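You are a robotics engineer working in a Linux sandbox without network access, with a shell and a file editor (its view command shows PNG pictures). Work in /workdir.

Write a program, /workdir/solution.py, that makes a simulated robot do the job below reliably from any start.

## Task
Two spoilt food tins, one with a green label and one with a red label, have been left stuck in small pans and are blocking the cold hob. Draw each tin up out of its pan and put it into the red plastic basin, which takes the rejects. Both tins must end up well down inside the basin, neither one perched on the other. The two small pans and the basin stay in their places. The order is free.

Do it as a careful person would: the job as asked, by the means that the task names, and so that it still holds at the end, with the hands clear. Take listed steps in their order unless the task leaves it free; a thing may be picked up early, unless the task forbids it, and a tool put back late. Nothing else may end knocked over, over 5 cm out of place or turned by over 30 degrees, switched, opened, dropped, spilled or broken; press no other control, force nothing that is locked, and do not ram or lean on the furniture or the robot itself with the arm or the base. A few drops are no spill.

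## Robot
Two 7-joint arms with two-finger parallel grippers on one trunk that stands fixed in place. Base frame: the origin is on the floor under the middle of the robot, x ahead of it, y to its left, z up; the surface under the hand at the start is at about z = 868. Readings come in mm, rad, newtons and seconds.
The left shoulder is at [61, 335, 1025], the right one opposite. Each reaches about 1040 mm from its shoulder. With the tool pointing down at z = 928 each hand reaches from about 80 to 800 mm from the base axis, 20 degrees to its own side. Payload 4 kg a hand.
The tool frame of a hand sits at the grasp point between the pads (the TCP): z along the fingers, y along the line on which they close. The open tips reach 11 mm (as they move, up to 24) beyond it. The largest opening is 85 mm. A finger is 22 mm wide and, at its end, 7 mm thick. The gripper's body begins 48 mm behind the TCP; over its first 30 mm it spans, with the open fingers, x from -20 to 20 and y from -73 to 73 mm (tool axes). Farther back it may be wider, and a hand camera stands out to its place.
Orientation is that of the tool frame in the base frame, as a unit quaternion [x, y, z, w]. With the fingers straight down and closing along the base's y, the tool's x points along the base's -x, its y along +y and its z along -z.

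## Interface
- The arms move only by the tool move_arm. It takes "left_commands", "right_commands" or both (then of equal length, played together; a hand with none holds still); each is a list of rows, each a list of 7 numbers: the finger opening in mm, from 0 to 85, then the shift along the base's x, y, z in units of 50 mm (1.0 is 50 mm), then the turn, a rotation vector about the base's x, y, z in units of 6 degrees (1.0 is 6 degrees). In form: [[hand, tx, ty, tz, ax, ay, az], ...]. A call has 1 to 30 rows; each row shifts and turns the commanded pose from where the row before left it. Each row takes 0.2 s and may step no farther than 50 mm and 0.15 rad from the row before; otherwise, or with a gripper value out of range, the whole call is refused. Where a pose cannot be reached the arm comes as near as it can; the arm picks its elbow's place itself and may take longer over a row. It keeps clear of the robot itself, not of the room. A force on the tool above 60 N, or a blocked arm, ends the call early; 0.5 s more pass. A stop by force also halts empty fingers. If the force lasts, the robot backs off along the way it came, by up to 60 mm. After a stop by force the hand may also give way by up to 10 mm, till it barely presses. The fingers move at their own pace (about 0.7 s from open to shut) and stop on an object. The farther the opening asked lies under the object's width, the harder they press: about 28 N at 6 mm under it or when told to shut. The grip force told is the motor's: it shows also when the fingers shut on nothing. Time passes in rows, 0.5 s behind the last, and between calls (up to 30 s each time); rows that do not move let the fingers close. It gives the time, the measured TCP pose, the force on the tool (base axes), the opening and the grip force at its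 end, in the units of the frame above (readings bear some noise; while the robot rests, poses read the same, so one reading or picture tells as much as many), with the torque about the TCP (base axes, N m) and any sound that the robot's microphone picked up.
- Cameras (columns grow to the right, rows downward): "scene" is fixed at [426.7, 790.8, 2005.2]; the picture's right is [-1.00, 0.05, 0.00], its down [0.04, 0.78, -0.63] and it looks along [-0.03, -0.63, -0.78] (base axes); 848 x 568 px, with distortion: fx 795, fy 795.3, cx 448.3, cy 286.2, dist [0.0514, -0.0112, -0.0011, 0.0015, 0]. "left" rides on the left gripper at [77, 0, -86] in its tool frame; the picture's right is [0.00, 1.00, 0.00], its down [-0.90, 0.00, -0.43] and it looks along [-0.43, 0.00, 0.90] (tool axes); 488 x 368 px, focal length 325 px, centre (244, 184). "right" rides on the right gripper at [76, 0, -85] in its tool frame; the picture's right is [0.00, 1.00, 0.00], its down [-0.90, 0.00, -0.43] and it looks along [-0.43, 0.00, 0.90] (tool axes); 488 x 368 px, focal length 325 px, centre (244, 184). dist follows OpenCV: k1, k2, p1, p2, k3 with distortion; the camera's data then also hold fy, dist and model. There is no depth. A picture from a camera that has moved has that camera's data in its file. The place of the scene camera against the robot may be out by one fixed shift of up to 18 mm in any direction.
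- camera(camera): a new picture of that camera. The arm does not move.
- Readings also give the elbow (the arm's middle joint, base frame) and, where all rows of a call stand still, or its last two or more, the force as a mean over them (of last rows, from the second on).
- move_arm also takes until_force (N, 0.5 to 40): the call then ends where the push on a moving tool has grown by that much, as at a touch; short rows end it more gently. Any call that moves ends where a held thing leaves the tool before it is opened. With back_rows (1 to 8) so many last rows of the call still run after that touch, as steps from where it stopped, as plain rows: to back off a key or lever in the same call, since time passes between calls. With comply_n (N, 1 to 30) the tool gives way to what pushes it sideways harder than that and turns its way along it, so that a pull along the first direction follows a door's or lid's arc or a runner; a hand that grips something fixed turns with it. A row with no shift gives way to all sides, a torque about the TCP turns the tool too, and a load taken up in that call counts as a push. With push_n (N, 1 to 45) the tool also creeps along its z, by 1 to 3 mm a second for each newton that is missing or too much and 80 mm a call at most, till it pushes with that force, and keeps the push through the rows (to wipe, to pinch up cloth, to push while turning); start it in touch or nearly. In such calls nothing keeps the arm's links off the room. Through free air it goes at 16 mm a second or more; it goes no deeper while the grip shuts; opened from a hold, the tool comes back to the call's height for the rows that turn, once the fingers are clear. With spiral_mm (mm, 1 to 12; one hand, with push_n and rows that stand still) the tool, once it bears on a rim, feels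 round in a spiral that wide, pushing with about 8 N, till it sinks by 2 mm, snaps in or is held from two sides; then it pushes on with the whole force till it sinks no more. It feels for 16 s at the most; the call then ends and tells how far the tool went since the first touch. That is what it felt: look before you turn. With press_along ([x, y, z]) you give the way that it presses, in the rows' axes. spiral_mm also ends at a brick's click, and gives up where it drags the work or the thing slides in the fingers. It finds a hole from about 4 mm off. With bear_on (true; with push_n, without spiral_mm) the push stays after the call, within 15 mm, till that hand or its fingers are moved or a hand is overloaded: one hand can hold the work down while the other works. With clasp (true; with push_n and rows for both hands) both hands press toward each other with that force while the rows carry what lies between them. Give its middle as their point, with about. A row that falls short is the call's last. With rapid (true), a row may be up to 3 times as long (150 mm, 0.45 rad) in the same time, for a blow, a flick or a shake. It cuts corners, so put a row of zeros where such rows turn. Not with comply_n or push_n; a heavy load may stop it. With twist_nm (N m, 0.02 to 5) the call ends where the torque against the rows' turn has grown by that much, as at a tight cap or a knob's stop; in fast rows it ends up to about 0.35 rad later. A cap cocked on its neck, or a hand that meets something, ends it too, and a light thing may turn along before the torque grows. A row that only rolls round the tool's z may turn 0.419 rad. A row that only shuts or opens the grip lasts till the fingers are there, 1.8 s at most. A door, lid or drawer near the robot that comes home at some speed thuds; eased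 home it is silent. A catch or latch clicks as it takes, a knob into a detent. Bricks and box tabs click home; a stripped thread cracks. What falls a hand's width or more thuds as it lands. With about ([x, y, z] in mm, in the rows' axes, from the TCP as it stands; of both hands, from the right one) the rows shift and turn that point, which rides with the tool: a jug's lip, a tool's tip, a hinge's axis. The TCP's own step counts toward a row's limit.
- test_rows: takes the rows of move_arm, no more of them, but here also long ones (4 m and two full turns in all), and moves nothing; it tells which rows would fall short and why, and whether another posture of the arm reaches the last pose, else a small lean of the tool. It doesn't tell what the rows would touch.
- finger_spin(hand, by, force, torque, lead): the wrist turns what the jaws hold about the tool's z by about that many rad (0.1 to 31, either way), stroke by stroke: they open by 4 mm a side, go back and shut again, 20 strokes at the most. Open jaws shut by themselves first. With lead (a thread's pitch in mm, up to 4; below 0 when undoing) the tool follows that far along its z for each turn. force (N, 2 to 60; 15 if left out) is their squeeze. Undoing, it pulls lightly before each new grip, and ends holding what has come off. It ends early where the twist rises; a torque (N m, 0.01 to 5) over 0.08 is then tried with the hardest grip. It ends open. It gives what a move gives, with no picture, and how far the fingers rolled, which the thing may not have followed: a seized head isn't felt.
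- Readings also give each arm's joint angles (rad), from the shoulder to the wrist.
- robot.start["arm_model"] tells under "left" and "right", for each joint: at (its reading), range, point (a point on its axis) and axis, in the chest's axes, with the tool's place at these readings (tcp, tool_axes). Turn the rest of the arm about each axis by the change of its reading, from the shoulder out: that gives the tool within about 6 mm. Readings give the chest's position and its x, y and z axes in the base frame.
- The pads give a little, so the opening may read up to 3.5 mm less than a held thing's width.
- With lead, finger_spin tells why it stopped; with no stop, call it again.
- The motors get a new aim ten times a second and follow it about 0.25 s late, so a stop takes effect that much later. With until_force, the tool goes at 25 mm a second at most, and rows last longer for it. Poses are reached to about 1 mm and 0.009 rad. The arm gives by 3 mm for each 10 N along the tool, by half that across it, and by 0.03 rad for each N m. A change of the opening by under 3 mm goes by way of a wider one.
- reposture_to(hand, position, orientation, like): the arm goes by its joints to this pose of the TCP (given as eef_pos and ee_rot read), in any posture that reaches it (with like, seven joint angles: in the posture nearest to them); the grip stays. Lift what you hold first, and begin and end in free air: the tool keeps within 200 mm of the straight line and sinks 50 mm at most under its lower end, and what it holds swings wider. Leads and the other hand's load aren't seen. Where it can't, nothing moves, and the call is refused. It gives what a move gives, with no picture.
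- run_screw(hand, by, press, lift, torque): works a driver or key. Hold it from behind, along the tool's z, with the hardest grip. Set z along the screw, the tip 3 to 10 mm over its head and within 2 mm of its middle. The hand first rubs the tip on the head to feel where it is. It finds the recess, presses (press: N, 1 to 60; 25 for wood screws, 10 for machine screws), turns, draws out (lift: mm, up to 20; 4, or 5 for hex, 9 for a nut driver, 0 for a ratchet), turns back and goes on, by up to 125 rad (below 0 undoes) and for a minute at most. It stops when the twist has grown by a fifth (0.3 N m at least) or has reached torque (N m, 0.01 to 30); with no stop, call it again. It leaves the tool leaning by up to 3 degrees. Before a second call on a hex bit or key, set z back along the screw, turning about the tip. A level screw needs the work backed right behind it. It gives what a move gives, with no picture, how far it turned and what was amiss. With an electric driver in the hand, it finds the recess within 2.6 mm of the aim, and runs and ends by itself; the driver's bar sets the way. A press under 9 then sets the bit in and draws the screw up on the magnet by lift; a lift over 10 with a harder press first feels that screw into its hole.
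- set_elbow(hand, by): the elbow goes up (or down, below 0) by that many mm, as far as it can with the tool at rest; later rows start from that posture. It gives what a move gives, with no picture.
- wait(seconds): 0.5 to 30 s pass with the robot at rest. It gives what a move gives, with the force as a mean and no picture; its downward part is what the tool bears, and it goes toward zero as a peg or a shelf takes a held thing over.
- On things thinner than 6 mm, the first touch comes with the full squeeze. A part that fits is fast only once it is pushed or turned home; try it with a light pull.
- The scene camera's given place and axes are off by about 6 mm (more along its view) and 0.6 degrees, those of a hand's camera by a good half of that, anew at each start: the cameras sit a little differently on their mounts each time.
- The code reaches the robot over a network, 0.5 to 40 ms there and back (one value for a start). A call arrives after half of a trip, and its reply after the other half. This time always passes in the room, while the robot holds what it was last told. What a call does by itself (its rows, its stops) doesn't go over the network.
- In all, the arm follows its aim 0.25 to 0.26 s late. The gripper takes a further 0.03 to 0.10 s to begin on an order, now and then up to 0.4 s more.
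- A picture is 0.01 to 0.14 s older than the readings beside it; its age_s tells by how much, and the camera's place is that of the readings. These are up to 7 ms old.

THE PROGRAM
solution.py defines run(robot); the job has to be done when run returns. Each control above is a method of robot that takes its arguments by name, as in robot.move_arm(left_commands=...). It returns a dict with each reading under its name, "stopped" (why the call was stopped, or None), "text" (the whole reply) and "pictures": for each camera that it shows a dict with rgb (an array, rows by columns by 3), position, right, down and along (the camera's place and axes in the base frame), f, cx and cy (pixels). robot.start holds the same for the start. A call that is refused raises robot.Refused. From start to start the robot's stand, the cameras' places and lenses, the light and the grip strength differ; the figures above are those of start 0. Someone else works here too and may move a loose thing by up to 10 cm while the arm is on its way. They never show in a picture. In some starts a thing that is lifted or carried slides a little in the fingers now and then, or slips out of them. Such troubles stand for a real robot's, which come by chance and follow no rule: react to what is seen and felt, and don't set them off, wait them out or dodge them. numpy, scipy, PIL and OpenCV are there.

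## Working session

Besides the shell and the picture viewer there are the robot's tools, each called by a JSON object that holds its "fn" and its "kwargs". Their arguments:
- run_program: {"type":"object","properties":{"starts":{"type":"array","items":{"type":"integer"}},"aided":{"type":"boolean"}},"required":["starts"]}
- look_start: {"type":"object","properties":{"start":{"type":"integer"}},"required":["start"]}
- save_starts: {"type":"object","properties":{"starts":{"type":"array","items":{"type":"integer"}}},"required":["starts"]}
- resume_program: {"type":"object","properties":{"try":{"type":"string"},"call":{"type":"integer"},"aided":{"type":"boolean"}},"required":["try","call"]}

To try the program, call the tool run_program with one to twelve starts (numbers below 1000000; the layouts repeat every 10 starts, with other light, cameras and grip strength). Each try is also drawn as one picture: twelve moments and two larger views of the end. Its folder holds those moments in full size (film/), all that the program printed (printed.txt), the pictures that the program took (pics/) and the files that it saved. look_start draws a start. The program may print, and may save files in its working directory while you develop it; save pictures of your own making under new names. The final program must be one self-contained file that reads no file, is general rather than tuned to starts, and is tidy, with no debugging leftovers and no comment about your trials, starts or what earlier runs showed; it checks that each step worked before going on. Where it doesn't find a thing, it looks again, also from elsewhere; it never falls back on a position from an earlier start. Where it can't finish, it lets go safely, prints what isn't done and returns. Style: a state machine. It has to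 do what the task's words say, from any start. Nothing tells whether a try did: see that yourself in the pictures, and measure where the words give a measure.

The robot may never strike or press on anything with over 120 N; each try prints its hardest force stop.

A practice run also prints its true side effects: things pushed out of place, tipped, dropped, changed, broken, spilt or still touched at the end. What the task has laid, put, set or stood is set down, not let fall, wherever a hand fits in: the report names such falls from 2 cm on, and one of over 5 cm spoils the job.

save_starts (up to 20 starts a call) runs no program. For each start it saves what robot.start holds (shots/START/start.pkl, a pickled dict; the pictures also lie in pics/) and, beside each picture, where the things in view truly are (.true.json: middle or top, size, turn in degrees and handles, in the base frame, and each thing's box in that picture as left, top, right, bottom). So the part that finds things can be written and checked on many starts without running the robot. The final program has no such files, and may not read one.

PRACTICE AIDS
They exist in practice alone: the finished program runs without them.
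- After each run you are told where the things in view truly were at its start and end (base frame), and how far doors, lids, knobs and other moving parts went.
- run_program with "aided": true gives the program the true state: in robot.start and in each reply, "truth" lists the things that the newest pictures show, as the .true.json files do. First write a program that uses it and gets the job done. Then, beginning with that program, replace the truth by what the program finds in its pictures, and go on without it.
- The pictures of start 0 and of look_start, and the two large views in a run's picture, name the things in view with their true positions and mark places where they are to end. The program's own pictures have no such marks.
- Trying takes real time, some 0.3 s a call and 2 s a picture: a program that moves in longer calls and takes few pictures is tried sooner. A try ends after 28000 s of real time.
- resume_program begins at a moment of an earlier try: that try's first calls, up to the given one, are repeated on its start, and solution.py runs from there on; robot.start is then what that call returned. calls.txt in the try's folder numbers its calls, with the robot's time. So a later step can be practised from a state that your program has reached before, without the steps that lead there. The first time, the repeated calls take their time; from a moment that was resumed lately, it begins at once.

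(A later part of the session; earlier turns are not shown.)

```bash
cd /workdir && cmp final.py solution.py && wc final.py && sed -n 1,360p final.py
```

```text
  712  3459 29515 final.py
"""Draw the green and the red tin out of their pans and stand them side by side in the basin.

Lengths are in mm, forces in N, angles in degrees; places are in the robot's base frame.
"""
from collections import Counter
from dataclasses import dataclass
from enum import Enum, auto
from typing import Optional

import cv2
import numpy as np
from scipy.spatial.transform import Rotation

ORIGIN = np.zeros(3)
LEFT = np.array([0.0, 1.0, 0.0])
UP = np.array([0.0, 0.0, 1.0])
ALONG_TOOL = np.array([0.0, 0.0, 1.0])
FINGERS_DOWN = Rotation.from_quat([0, 1, 0, 0])

# The things
TIN_RADIUS = 36.6
TIN_HEIGHT = 108.0
TIN_WEIGHT = 4.5
LABEL_EDGES = np.array([8.0, 100.0])
# Circles of a lid as (radius, depth under the seam, weight): ridges count for, flats against.
LID_RINGS = np.array([(16.5, 3.0, -0.5), (20.8, 3.0, 1.0), (24.5, 3.0, -1.0), (28.1, 3.0, 1.0),
                      (31.7, 3.0, -0.5), (TIN_RADIUS, 1.0, 0.7)])
BASIN_RADIUS = 126.0
BASIN_DEPTH = 87.0
WORKTOP = 868.0
HOB_RISE = 70.0  # things on the hob stand at most this far over the worktop

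# The robot
SHOULDER = np.array([60.0, 330.0, 1025.0])
WRIST_REACH = 728.0
WRIST_TO_TCP = 310.0
OPEN, SHUT = 85.0, 0.0
MAX_ROWS = 30

# The plan
TRAVEL_HEIGHT = WORKTOP + 262.0  # over the tins, with the arm under the cooker hood
LOOK_YAW = 15.0
WORK_YAW = 90.0  # the fingers close across the row in which the tins are to stand
HOVER = 60.0  # of the TCP over a lid while aiming
GRASP_DEPTH = 21.0  # of the TCP under a lid
SHALLOW_DEPTH = 12.0  # the same, where the pan's rim is in the way
SPOT_OFFSET = 41.0  # of each tin from the basin's middle
TOUCH_FORCE = 5.0
MAX_VISITS = 10  # to one state for one tin

# Least scores at which a match in a picture is believed
LID_MATCH = 0.9
HOLD_MATCH = 1.8
RIM_MATCH = 0.2


class Setback(Exception):
    """A step did not work."""


# ---------------------------------------------------------------- geometry

def unit(vector):
    return vector / np.maximum(np.linalg.norm(vector, axis=-1, keepdims=True), 1e-9)


def length(vector):
    return float(np.linalg.norm(vector))


def level_distance(one, other):
    return length((one - other)[:2])


def at_height(place, height):
    return np.array([place[0], place[1], height])


def circle(count):
    angles = np.linspace(0, 2 * np.pi, count + 1)
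    return np.column_stack([np.cos(angles), np.sin(angles), 0 * angles])


def climb(score, guess, spread, rounds=7, count=150):
    """Maximise a vectorised score near a guess by the cross-entropy method."""
    random = np.random.default_rng(0)
    mean, steps = np.asarray(guess, float), np.diag(np.asarray(spread, float))
    for _ in range(rounds):
        samples = mean + random.standard_normal((count, len(steps))) @ steps
        best = samples[np.argsort(-score(samples))[:count // 10]]
        steps, mean = (best - mean) / np.sqrt(len(best)), best.mean(0)
    return mean, float(score(mean[None])[0])


# ---------------------------------------------------------------- seeing

def edge_directions(rgb):
    """The normal of the step or ridge at each pixel, as a doubled-angle vector."""
    light = np.log(rgb + 30)
    slope_x, slope_y = (cv2.Sobel(light, -1, *order, scale=0.125) for order in ((1, 0), (0, 1)))
    bend_xx, bend_xy, bend_yy = (cv2.Sobel(light, -1, *order, scale=0.6)
                                 for order in ((2, 0), (1, 1), (0, 2)))
    dx, dy = np.dstack([slope_x, bend_xx, bend_xy]), np.dstack([slope_y, bend_xy, bend_yy])
    xx, yy, xy = (dx * dx).sum(2), (dy * dy).sum(2), (dx * dy).sum(2)
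    energy = xx + yy + 6e-4
    contrast = np.sqrt(energy * cv2.GaussianBlur(energy, (0, 0), 3))
    return np.dstack([xx - yy, 2 * xy]) / contrast[..., None]


def sample(field, pixels):
    rows = pixels.reshape(len(pixels), -1, 2).astype(np.float32)
    values = cv2.remap(field, rows, None, cv2.INTER_LINEAR)
    return values.reshape(pixels.shape[:-1] + field.shape[2:])


class View:
    """A hand camera's picture, with its colour maps and its map of edge directions."""

    def __init__(self, picture, camera_shift=ORIGIN):
        self.origin = np.asarray(picture["position"], float) + camera_shift
        self.focal = picture["f"]
        lens = np.array([[self.focal, 0, picture["cx"]],
                         [0, picture.get("fy", self.focal), picture["cy"]], [0, 0, 1]])
        self.matrix = lens @ np.array([picture["right"], picture["down"], picture["along"]])
        self.rgb = cv2.GaussianBlur(np.asarray(picture["rgb"], np.float32), (0, 0), 0.8)
        red, green, blue = self.rgb.transpose(2, 0, 1)
        redness = (red - np.maximum(green, blue) - np.abs(green - blue) / 2) / (red + 100)
        greenness = np.minimum(2 * green - 1.7 * red, green - blue) / (green + 25)
        self.colour = {"red": np.clip((redness - 0.07) / 0.2, 0, 1),
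                       "green": np.clip((greenness - 0.17) / 0.13, 0, 1)}
        self.frame = np.ones_like(red)
        self.edges = edge_directions(self.rgb)

    def project(self, points):
        image = (points - self.origin) @ self.matrix.T
        return image[..., :2] / np.maximum(image[..., 2:], 1.0)

    def at(self, field, points):
        return sample(field, self.project(points))

    def soft_edges(self, blur, place):
        """The edge map, blurred by so many mm as seen at that place."""
        return cv2.GaussianBlur(self.edges, (0, 0), blur * self.focal / length(place - self.origin))

    def follows(self, edges, curves):
        """For each curve, how well edges run along it, from -1 (across) to 1."""
        pixels = self.project(curves)
        way = unit(np.diff(pixels, axis=-2))
        found = sample(edges, (pixels[..., 1:, :] + pixels[..., :-1, :]) / 2)
        return (found[..., 0] * (way[..., 1] ** 2 - way[..., 0] ** 2)
                - found[..., 1] * 2 * way[..., 0] * way[..., 1]).mean(-1)

    def level_grid(self, height, pitch, span):
        """Points of a level plane round the camera."""
        steps = np.arange(-span, span, pitch)
        x, y = np.meshgrid(self.origin[0] + steps, self.origin[1] + steps)
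        return np.dstack([x, y, np.full_like(x, height)])


def find_patch(views, colour, radius, basin=None):
    """Roughly where a disc holds the most of a colour and the least else, outside the basin."""
    pitch = 5.0
    grid = views[0].level_grid(WORKTOP + BASIN_DEPTH + HOB_RISE / 2, pitch, 800)
    share = sum(view.at(view.colour[colour] - 0.25, grid) for view in views)
    share /= np.maximum(sum(view.at(view.frame, grid) for view in views), 1)
    if basin is not None:
        share[np.linalg.norm(grid - basin, axis=2) < BASIN_RADIUS + 30] = 0
    disc = cv2.getStructuringElement(cv2.MORPH_ELLIPSE, (2 * round(radius / pitch) + 1,) * 2)
    match = cv2.filter2D(share, -1, disc / disc.sum())
    return grid.reshape(-1, 3)[match.argmax()] if match.max() > 0.12 else None


def rim_score(view, middles, band):
    """The share of the basin's rim that shows red just inside it and none just outside."""
    radii = BASIN_RADIUS + band * np.outer([1.0, 0.5, 0.2], [-1, 1])
    rings = middles[:, None, None, None] + radii[..., None, None] * circle(96)
    red, seen = view.at(view.colour["red"], rings), view.at(view.frame, rings)
    return ((red[:, :, 0] - red[:, :, 1]) * seen.min(2)).mean((1, 2))


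def find_basin(view):
    """The middle of the basin's rim, or None."""
    middle = find_patch([view], "red", BASIN_RADIUS)
    if middle is None:
        return None
    for band in (20, 7, 2.5):
        middle, score = climb(lambda middles: rim_score(view, middles, band), middle, [band] * 3)
    return middle if score > RIM_MATCH else None


def tin_points(view, tops, axes, radius, drop, angle):
    """Points of many tins in cylinder coordinates; angle 0 (rad) faces the camera."""
    sight = view.origin - tops
    front = unit(sight - axes * (sight * axes).sum(1, keepdims=True))
    top, axis, front, side = (v[:, None, None] for v in (tops, axes, front, np.cross(axes, front)))
    radius, drop, angle = (np.asarray(v, float)[..., None] for v in (radius, drop, angle))
    return top - drop * axis + radius * (np.cos(angle) * front + np.sin(angle) * side)


def visible_half_angle(view, tops, axes):
    away = np.linalg.norm(np.cross(view.origin - tops, axes), axis=1)
    return np.arccos(TIN_RADIUS / np.maximum(away, TIN_RADIUS + 0.1))[:, None, None]


def lid_score(view, edges, tops, axes):
    rings = tin_points(view, tops, axes, LID_RINGS[:, :1], LID_RINGS[:, 1:2],
                       np.linspace(0, 2 * np.pi, 61))
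    return view.follows(edges, rings) @ LID_RINGS[:, 2]


def body_score(view, edges, tops, axes):
    half = visible_half_angle(view, tops, axes)
    flanks = tin_points(view, tops, axes, TIN_RADIUS, np.linspace(0, TIN_HEIGHT, 25),
                        half * np.array([[-1.0], [1.0]]))
    hoops = tin_points(view, tops, axes, TIN_RADIUS, LABEL_EDGES[:, None],
                       half * np.linspace(-1, 1, 25))
    return view.follows(edges, flanks).mean(1) + view.follows(edges, hoops).mean(1)


def label_colour(view, top):
    """The colour of the label under a level lid, or None."""
    tops, axes = top[None], UP[None]
    label = tin_points(view, tops, axes, TIN_RADIUS, np.linspace(18, 90, 8)[:, None],
                       visible_half_angle(view, tops, axes) * np.linspace(-0.8, 0.8, 9))
    share, colour = max((view.at(field, label).mean(), colour)
                        for colour, field in view.colour.items())
    return colour if share > 0.25 else None


def fit_lid(view, top):
    """How well a level lid matches near a place, and its middle."""
    for blur, spread in ((1.8, (2, 2, 5)), (1.0, (0.7, 0.7, 1.5))):
        edges = view.soft_edges(blur, top)
        top, score = climb(lambda tops: lid_score(view, edges, tops, UP[None]), top, spread)
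    return score, top


def find_lids(view):
    """The middles of the level lids in a view, the clearest first."""
    pitch = 1.25
    x, y = np.meshgrid(*[np.arange(-32, 33) * pitch] * 2)
    radius = np.hypot(x, y) + 1e-6
    profile = sum(weight * np.exp(-0.5 * ((radius - ring) / 1.6) ** 2) / ring
                  for ring, _, weight in LID_RINGS)
    kernels = profile * (x * x - y * y) / radius ** 2, profile * 2 * x * y / radius ** 2
    heights, peaks = WORKTOP + TIN_HEIGHT + np.arange(0, HOB_RISE, 9), []
    for height in heights:
        grid = view.level_grid(height, pitch, 1.5 * (view.origin[2] - height))
        edges = edge_directions(view.at(view.rgb, grid))
        match = sum(cv2.filter2D(edges[..., k], -1, kernels[k]) for k in (0, 1))
        is_peak = (match == cv2.dilate(match, np.ones((41, 41)))) & (match > 4)
        peaks += zip(match[is_peak], grid[is_peak])
    places = []
    for _, place in sorted(peaks, key=lambda peak: -peak[0]):
        if all(level_distance(place, other) > TIN_RADIUS for other in places):
            places.append(place)
    fits = sorted((fit_lid(view, place) for place in places[:4]), key=lambda fit: -fit[0])
    return [top for score, top in fits if score > LID_MATCH and top[2] > heights[0] - 12]


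def lid_near(view, place):
    """The middle of a level lid at about that place, or None."""
    return next((lid for lid in find_lids(view) if level_distance(lid, place) < TIN_RADIUS), None)


def find_tins(view):
    """The middles of the lids of standing tins, by the colour of the label."""
    return {label_colour(view, lid): lid for lid in reversed(find_lids(view))}


def fit_tin_in_hand(view, tcp, rotation):
    """The top and the axis of a tin between the fingers, or None. It may pivot on the pads."""
    back, aside = rotation.apply([-ALONG_TOOL, [1, 0, 0]])

    def axes(poses):
        pivot = np.radians(poses[..., 3:])
        return np.cos(pivot) * back + np.sin(pivot) * aside

    def refine(pose, blur, spread):
        near, far = (view.soft_edges(blur, tcp + rise * back) for rise in (20, -50))
        return climb(lambda poses: lid_score(view, near, poses[:, :3], axes(poses))
                     + body_score(view, far, poses[:, :3], axes(poses)), pose, spread, 8, 400)

    for depth in (GRASP_DEPTH, GRASP_DEPTH / 2, 0.0):
        pose, _ = refine([*(tcp + depth * back), 0.0], 1.5, (3, 3, 7, 3))
        pose, score = refine(pose, 0.6, (0.6, 0.6, 0.8, 3))
        if score > HOLD_MATCH and length(pose[:3] - tcp) < TIN_RADIUS:
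            return pose[:3], axes(pose)
    return None


# ---------------------------------------------------------------- moving

class Arm:
    """One arm with its gripper and its camera."""

    def __init__(self, robot, side):
        self.robot, self.side = robot, side
        self.sign = 1 if side == "left" else -1
        self.shoulder = SHOULDER * [1, self.sign, 1]
        self.readings = robot.start
        self.opening = OPEN
        self.camera_shift = ORIGIN
        self.calibrated = False

    def read(self, name):
        return np.asarray(self.readings[f"{self.side}_{name}"], float)

    @property
    def position(self):
        return self.read("eef_pos")

    @property
    def rotation(self):
        return Rotation.from_quat(self.read("ee_rot"))

    @property
    def holding(self):
        return self.opening == SHUT and self.read("grip_width") > TIN_RADIUS

    def where(self, point):
        """The place of a point that is given in the tool's frame."""
        return self.position + self.rotation.apply(point)

    def attitude(self, yaw, lean=0.0):
        """Yaw swings the camera inward from the robot's side; lean tips the wrist away from it."""
        return Rotation.from_euler("ZY", [self.sign * yaw, lean], degrees=True) * FINGERS_DOWN

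    def look(self):
        picture = self.robot.camera(camera=self.side)["pictures"][self.side]
        return View(picture, self.rotation.apply(self.camera_shift))

    def play(self, shift, turn, count, **options):
        """Shift and turn (rad) the tool in so many equal rows; tell why it stopped, if it did."""
        row = np.r_[self.opening, shift / count / 50, np.degrees(turn) / count / 6].tolist()
        for done in range(0, count, MAX_ROWS):
            options[f"{self.side}_commands"] = [row] * min(MAX_ROWS, count - done)
            self.readings = self.robot.move_arm(**options)
            if self.readings["stopped"]:
                break
        return self.readings["stopped"]

    def path(self, place, rotation, point, step):
        """The shift, turn and rows to a pose, leant toward the shoulder if the reach needs it."""
        axis = unit(np.cross(UP, self.shoulder - place))
        for lean in np.radians(np.arange(0, 31, 2)):
            leant = Rotation.from_rotvec(lean * axis) * rotation
            tcp = place - leant.apply(point)
            if length(tcp - leant.apply(WRIST_TO_TCP * ALONG_TOOL) - self.shoulder) < WRIST_REACH:
                shift, turn = tcp - self.position, (leant * self.rotation.inv()).as_rotvec()
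                return shift, turn, 1 + int(max(length(shift) / step, length(turn) / 0.14))
        raise Setback(f"the {self.side} hand cannot reach far enough")

    def move(self, place, rotation, point=ORIGIN, step=30.0):
        """Bring a point of the tool's frame to a place through free air."""
        shift, turn, count = self.path(place, rotation, point, step)
        goal = self.position + shift
        stopped = self.play(shift, turn, count)
        if stopped or length(self.position - goal) > 12:
            raise Setback(stopped or f"the {self.side} hand fell short of its goal")
```

```bash
cd /workdir && sed -n 360,760p final.py
```

```text
            raise Setback(stopped or f"the {self.side} hand fell short of its goal")

    def feel(self, place, rotation, point=ORIGIN, step=5.0):
        """Like move, but slowly and only as far as a touch; tell whether it stopped."""
        return bool(self.play(*self.path(place, rotation, point, step), until_force=TOUCH_FORCE))

    def grip(self, opening):
        self.opening = opening
        self.play(ORIGIN, ORIGIN, 4)
        return float(self.read("grip_width"))

    def load(self):
        """The downward force on the resting tool."""
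        self.readings = self.robot.wait(seconds=0.5)
        return -self.read("mean force")[2]

    def rise(self):
        self.move(at_height(self.position, TRAVEL_HEIGHT), self.rotation)

    def park(self):
        place = at_height(self.shoulder + [260, 0, 0], TRAVEL_HEIGHT)
        if length(self.position - place) > 20:
            self.rise()
            self.move(place, self.attitude(LOOK_YAW))


def viewpoints(target):
    """Places from which to look down on the hob: first at the target, then ever farther off."""
    first = at_height(target - [40, 0, 0], TRAVEL_HEIGHT)
    grid = [np.array([x, y, TRAVEL_HEIGHT]) for x in (340, 460, 580) for y in range(-350, 351, 140)]
    first = np.clip(first, grid[0], grid[-1])
    return [first, *sorted(grid, key=lambda place: level_distance(place, first))]


# ---------------------------------------------------------------- the job

class State(Enum):
    SURVEY = auto()
    INSPECT = auto()
    CHOOSE = auto()
    SEARCH = auto()
    CALIBRATE = auto()
    AIM = auto()
    GRASP = auto()
    LIFT = auto()
    CARRY = auto()
    LOWER = auto()
    RELEASE = auto()
    RECOVER = auto()
    PUT_BACK = auto()
    GIVE_UP = auto()
    FINISH = auto()
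    DONE = auto()


@dataclass(eq=False)
class Tin:
    colour: str
    top: np.ndarray  # the middle of its lid: measured if seen is set, else only a guess
    seen: bool = False
    grasp_depth: float = GRASP_DEPTH
    given_up: bool = False
    trouble: str = "it was not found"


class Job:
    """The state machine: each state is the method of that name and returns the next state."""

    def __init__(self, robot):
        self.robot = robot
        self.arms = [Arm(robot, "left"), Arm(robot, "right")]
        between_hands = np.mean([arm.position for arm in self.arms], axis=0)
        self.tins = [Tin("green", between_hands), Tin("red", between_hands)]
        self.basin = between_hands  # the middle of its rim, once it has been seen
        self.arm, self.tin = self.arms[0], self.tins[0]
        self.empty_load = 0.0
        self.foot = ORIGIN  # the middle of the held tin's bottom, in the tool's frame
        self.pivot = 0.0  # by how much the held tin has swung on the pads
        self.retries_in_hand = 0

    def run(self):
        state, visits = State.SURVEY, Counter()
        while state is not State.DONE:
            visits[self.tin, state] += 1
            if visits[self.tin, state] > MAX_VISITS and not self.tin.given_up:
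                state = State.GIVE_UP
            state = self.step(state)

    def step(self, state):
        try:
            return getattr(self, state.name.lower())()
        except (Setback, self.robot.Refused) as setback:
            self.tin.trouble = str(setback)
            return State.FINISH if self.tin.given_up else State.RECOVER

    # ---- what is known

    @property
    def floor(self):
        return self.basin[2] - BASIN_DEPTH

    def other(self, tin):
        return next(other for other in self.tins if other is not tin)

    def spots(self, place):
        """The two places for tins on the basin's floor, the one nearer to this place first."""
        middle = at_height(self.basin, self.floor)
        across = np.copysign(SPOT_OFFSET, place[1] - middle[1]) * LEFT
        return middle + across, middle - across

    def free_spot(self):
        other = self.other(self.tin)
        return self.spots(other.top)[1] if self.in_basin(other) else self.spots(self.tin.top)[0]

    def in_basin(self, tin):
        return (tin.seen and level_distance(tin.top, self.basin) < BASIN_RADIUS / 2
                and abs(tin.top[2] - TIN_HEIGHT - self.floor) < 15)

    def leaves_room(self, tin):
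        return level_distance(tin.top, self.spots(tin.top)[1]) > 2 * TIN_RADIUS + 3

    def is_done(self, tin):
        return self.in_basin(tin) and (self.leaves_room(tin) or self.in_basin(self.other(tin)))

    # ---- looking and moving

    def take_arm(self, place):
        """Go on with the arm on that side, once the other one is out of its way."""
        self.arm, idle = self.arms if place[1] > 0 else reversed(self.arms)
        idle.park()

    def look_from(self, place):
        self.take_arm(place)
        self.arm.move(place, self.arm.attitude(LOOK_YAW))
        return self.arm.look()

    def note_basin(self, middle):
        """Take over a sighting of the basin, if there is one; the tins in it go along."""
        if middle is None:
            return False
        for tin in filter(self.in_basin, self.tins):
            tin.top = tin.top + middle - self.basin
        self.basin = middle
        return True

    def note_tins(self, view):
        tops = find_tins(view)
        for tin in self.tins:
            if tin.colour in tops:
                tin.top, tin.seen = tops[tin.colour], True

    def sight_lid(self, yaw, lean=0.0):
        """Point the hand at the lid from close by and tell where it shows."""
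        self.arm.move(self.tin.top, self.arm.attitude(yaw, lean), HOVER * ALONG_TOOL)
        top = lid_near(self.arm.look(), self.tin.top)
        if top is None:
            raise Setback("it is no longer where it was seen")
        return top

    def measure_hold(self, view):
        """See how the tin sits between the fingers."""
        pose = fit_tin_in_hand(view, self.arm.position, self.arm.rotation)
        if pose is None:
            raise Setback("it does not show between the fingers")
        top, axis = self.arm.rotation.inv().apply([pose[0] - self.arm.position, pose[1]])
        self.foot, self.pivot = top - TIN_HEIGHT * axis, np.degrees(np.arcsin(axis[0]))

    def upright(self, yaw=WORK_YAW):
        """The hand's attitude in which the held tin hangs plumb."""
        return self.arm.attitude(yaw, self.pivot if abs(self.pivot) > 2.5 else 0.0)

    def hold_over(self, place, yaw=WORK_YAW):
        aloft = at_height(place, TRAVEL_HEIGHT - self.foot[2])
        self.arm.move(aloft, self.upright(yaw), self.foot, step=20.0)

    def set_down(self, place):
        """Lower the held tin onto a place; tell whether it came to rest there."""
        self.hold_over(place)
        touched = (self.arm.feel(place + 15 * UP, self.upright(), self.foot)
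                   or self.arm.feel(place - 20 * UP, self.upright(), self.foot, step=3.0))
        if not self.arm.holding:
            raise Setback("it slipped out of the fingers")
        return touched and self.arm.where(self.foot)[2] < place[2] + 12

    # ---- states

    def survey(self):
        """Tell by their colours roughly where the basin and the tins are."""
        views = [View(self.robot.start["pictures"][arm.side]) for arm in self.arms]
        basin = find_patch(views, "red", BASIN_RADIUS)
        self.note_basin(basin)
        for tin in self.tins:
            label = find_patch(views, tin.colour, TIN_RADIUS / 3, basin)
            tin.top = self.basin if label is None else label + [TIN_RADIUS, 0, 0]
        for arm in self.arms:
            arm.rise()
        return State.INSPECT

    def inspect(self):
        """Look into the basin: where it is, and which tins stand in it."""
        for tin in self.tins:
            tin.seen = False
        for place in viewpoints(self.basin):
            view = self.look_from(place)
            if self.note_basin(find_basin(view)):
                if level_distance(place, viewpoints(self.basin)[0]) > 25:
                    return State.INSPECT
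                self.note_tins(view)
                return State.CHOOSE
        for tin in self.tins:
            tin.trouble = "the basin was not found"
        return State.FINISH

    def choose(self):
        for tin in self.tins:
            if not (self.is_done(tin) or tin.given_up):
                self.tin = tin
                return State.SEARCH
        return State.FINISH

    def search(self):
        """Look from place after place for a lid over a label of the tin's colour."""
        self.tin.seen = False
        for place in viewpoints(self.tin.top):
            self.note_tins(self.look_from(place))
            if self.is_done(self.tin):
                return State.CHOOSE
            if self.tin.seen:
                self.take_arm(self.tin.top)
                return State.AIM if self.arm.calibrated else State.CALIBRATE
        self.tin.trouble = "it was not found standing anywhere on the hob"
        return State.GIVE_UP

    def calibrate(self):
        """Find the camera's shift on its mount from how the lid seems to move as the hand turns."""
        equations, sightings = [], []
        for yaw, lean in ((LOOK_YAW, 0), (WORK_YAW, 25), (WORK_YAW, -5)):
            sightings.extend(self.sight_lid(yaw, lean))
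            equations.extend(np.hstack([np.eye(3), -self.arm.rotation.as_matrix()]))
        solution = np.linalg.lstsq(equations, sightings, rcond=None)[0]
        if length(equations @ solution - sightings) > 3 or length(solution[3:]) > 25:
            raise Setback("the views of its lid do not agree")
        self.tin.top, self.arm.camera_shift = solution[:3], solution[3:]
        self.arm.calibrated = True
        return State.AIM

    def aim(self):
        """Centre the open hand over the lid."""
        self.tin.top = self.sight_lid(WORK_YAW)
        if level_distance(self.tin.top, self.arm.where(HOVER * ALONG_TOOL)) > 6:
            return State.AIM
        self.empty_load = self.arm.load()
        return State.GRASP

    def grasp(self):
        """Slide the fingers down beside the tin, staying off the pan, and shut them."""
        arm, tin, down = self.arm, self.tin, self.arm.attitude(WORK_YAW)
        arm.move(tin.top + 22 * UP, down)
        if arm.feel(tin.top - tin.grasp_depth * UP, down):
            arm.move(at_height(tin.top, arm.position[2] + 5), down)
        if arm.position[2] > tin.top[2] - 5:
            raise Setback("the fingers do not get down beside it")
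        self.measure_hold(arm.look())
        if length(self.foot[:2]) > 7:
            raise Setback("it is not in the middle between the fingers")
        if abs(arm.grip(SHUT) - 2 * TIN_RADIUS) > 2.5:
            tin.grasp_depth = SHALLOW_DEPTH
            arm.grip(OPEN)
            raise Setback("the fingers did not shut on the tin alone")
        tin.seen, self.retries_in_hand = False, 0
        return State.LIFT

    def lift(self):
        """Draw the tin straight up; check that it came alone and is still held well."""
        self.hold_over(self.arm.where(self.foot))
        weight = self.arm.load() - self.empty_load
        if not self.arm.holding:
            raise Setback("it slipped out of the fingers")
        if weight > 1.3 * TIN_WEIGHT:
            self.tin.trouble, self.tin.grasp_depth = "the pan came up with it", SHALLOW_DEPTH
            return State.PUT_BACK
        self.measure_hold(self.arm.look())
        if self.foot[2] > TIN_HEIGHT:
            self.tin.trouble = "it slid down to the fingertips"
            return State.PUT_BACK
        return State.CARRY

    def carry(self):
        """Bring the tin over its spot and see where the basin and the other tin are now."""
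        spot, other, views = self.free_spot(), self.other(self.tin), []
        for yaw in (WORK_YAW, LOOK_YAW, 2 * WORK_YAW - LOOK_YAW):
            self.hold_over(spot, yaw)
            views.append(self.arm.look())
            if self.note_basin(find_basin(views[-1])):
                break
        else:
            self.note_basin(find_patch(views, "red", BASIN_RADIUS))
            raise Setback("the basin is no longer where it was seen")
        if level_distance(spot, self.free_spot()) > 15:
            return State.CARRY
        self.measure_hold(views[-1])
        top = lid_near(views[-1], other.top) if self.in_basin(other) else None
        if top is not None and level_distance(top, self.free_spot()) < 2 * TIN_RADIUS:
            raise Setback("the other tin is in its way")
        return State.LOWER

    def lower(self):
        if not self.set_down(self.free_spot()):
            raise Setback("it did not come to rest on the basin's floor")
        return State.RELEASE

    def release(self):
        self.tin.top = self.arm.where(self.foot) + TIN_HEIGHT * UP
        if self.arm.grip(OPEN) < OPEN - 3:
            raise Setback("the fingers did not open")
        self.arm.rise()
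        return State.CHOOSE if self.tin.given_up else State.INSPECT

    def recover(self):
        """Get back into free air and go on from where things stand."""
        self.arm.rise()
        if self.arm.holding:
            self.retries_in_hand += 1
            return State.CARRY if self.retries_in_hand <= 2 else State.PUT_BACK
        self.arm.grip(OPEN)
        self.tin.seen = False
        return State.CHOOSE

    def put_back(self):
        """Stand the held tin back where it was taken from."""
        self.arm.rise()
        self.set_down(self.tin.top - TIN_HEIGHT * UP)
        return State.RELEASE

    def give_up(self):
        self.tin.given_up = True
        return State.PUT_BACK if self.arm.holding else State.RECOVER

    def finish(self):
        """Take the hands clear and say what is not done."""
        for arm in self.arms:
            try:
                arm.park()
            except (Setback, self.robot.Refused) as setback:
                print(f"Not done: the {arm.side} hand is not parked ({setback}).")
        for tin in self.tins:
            if not self.in_basin(tin):
                print(f"Not done: the {tin.colour} tin is not down in the basin ({tin.trouble}).")
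        return State.DONE


def run(robot):
    Job(robot).run()
```

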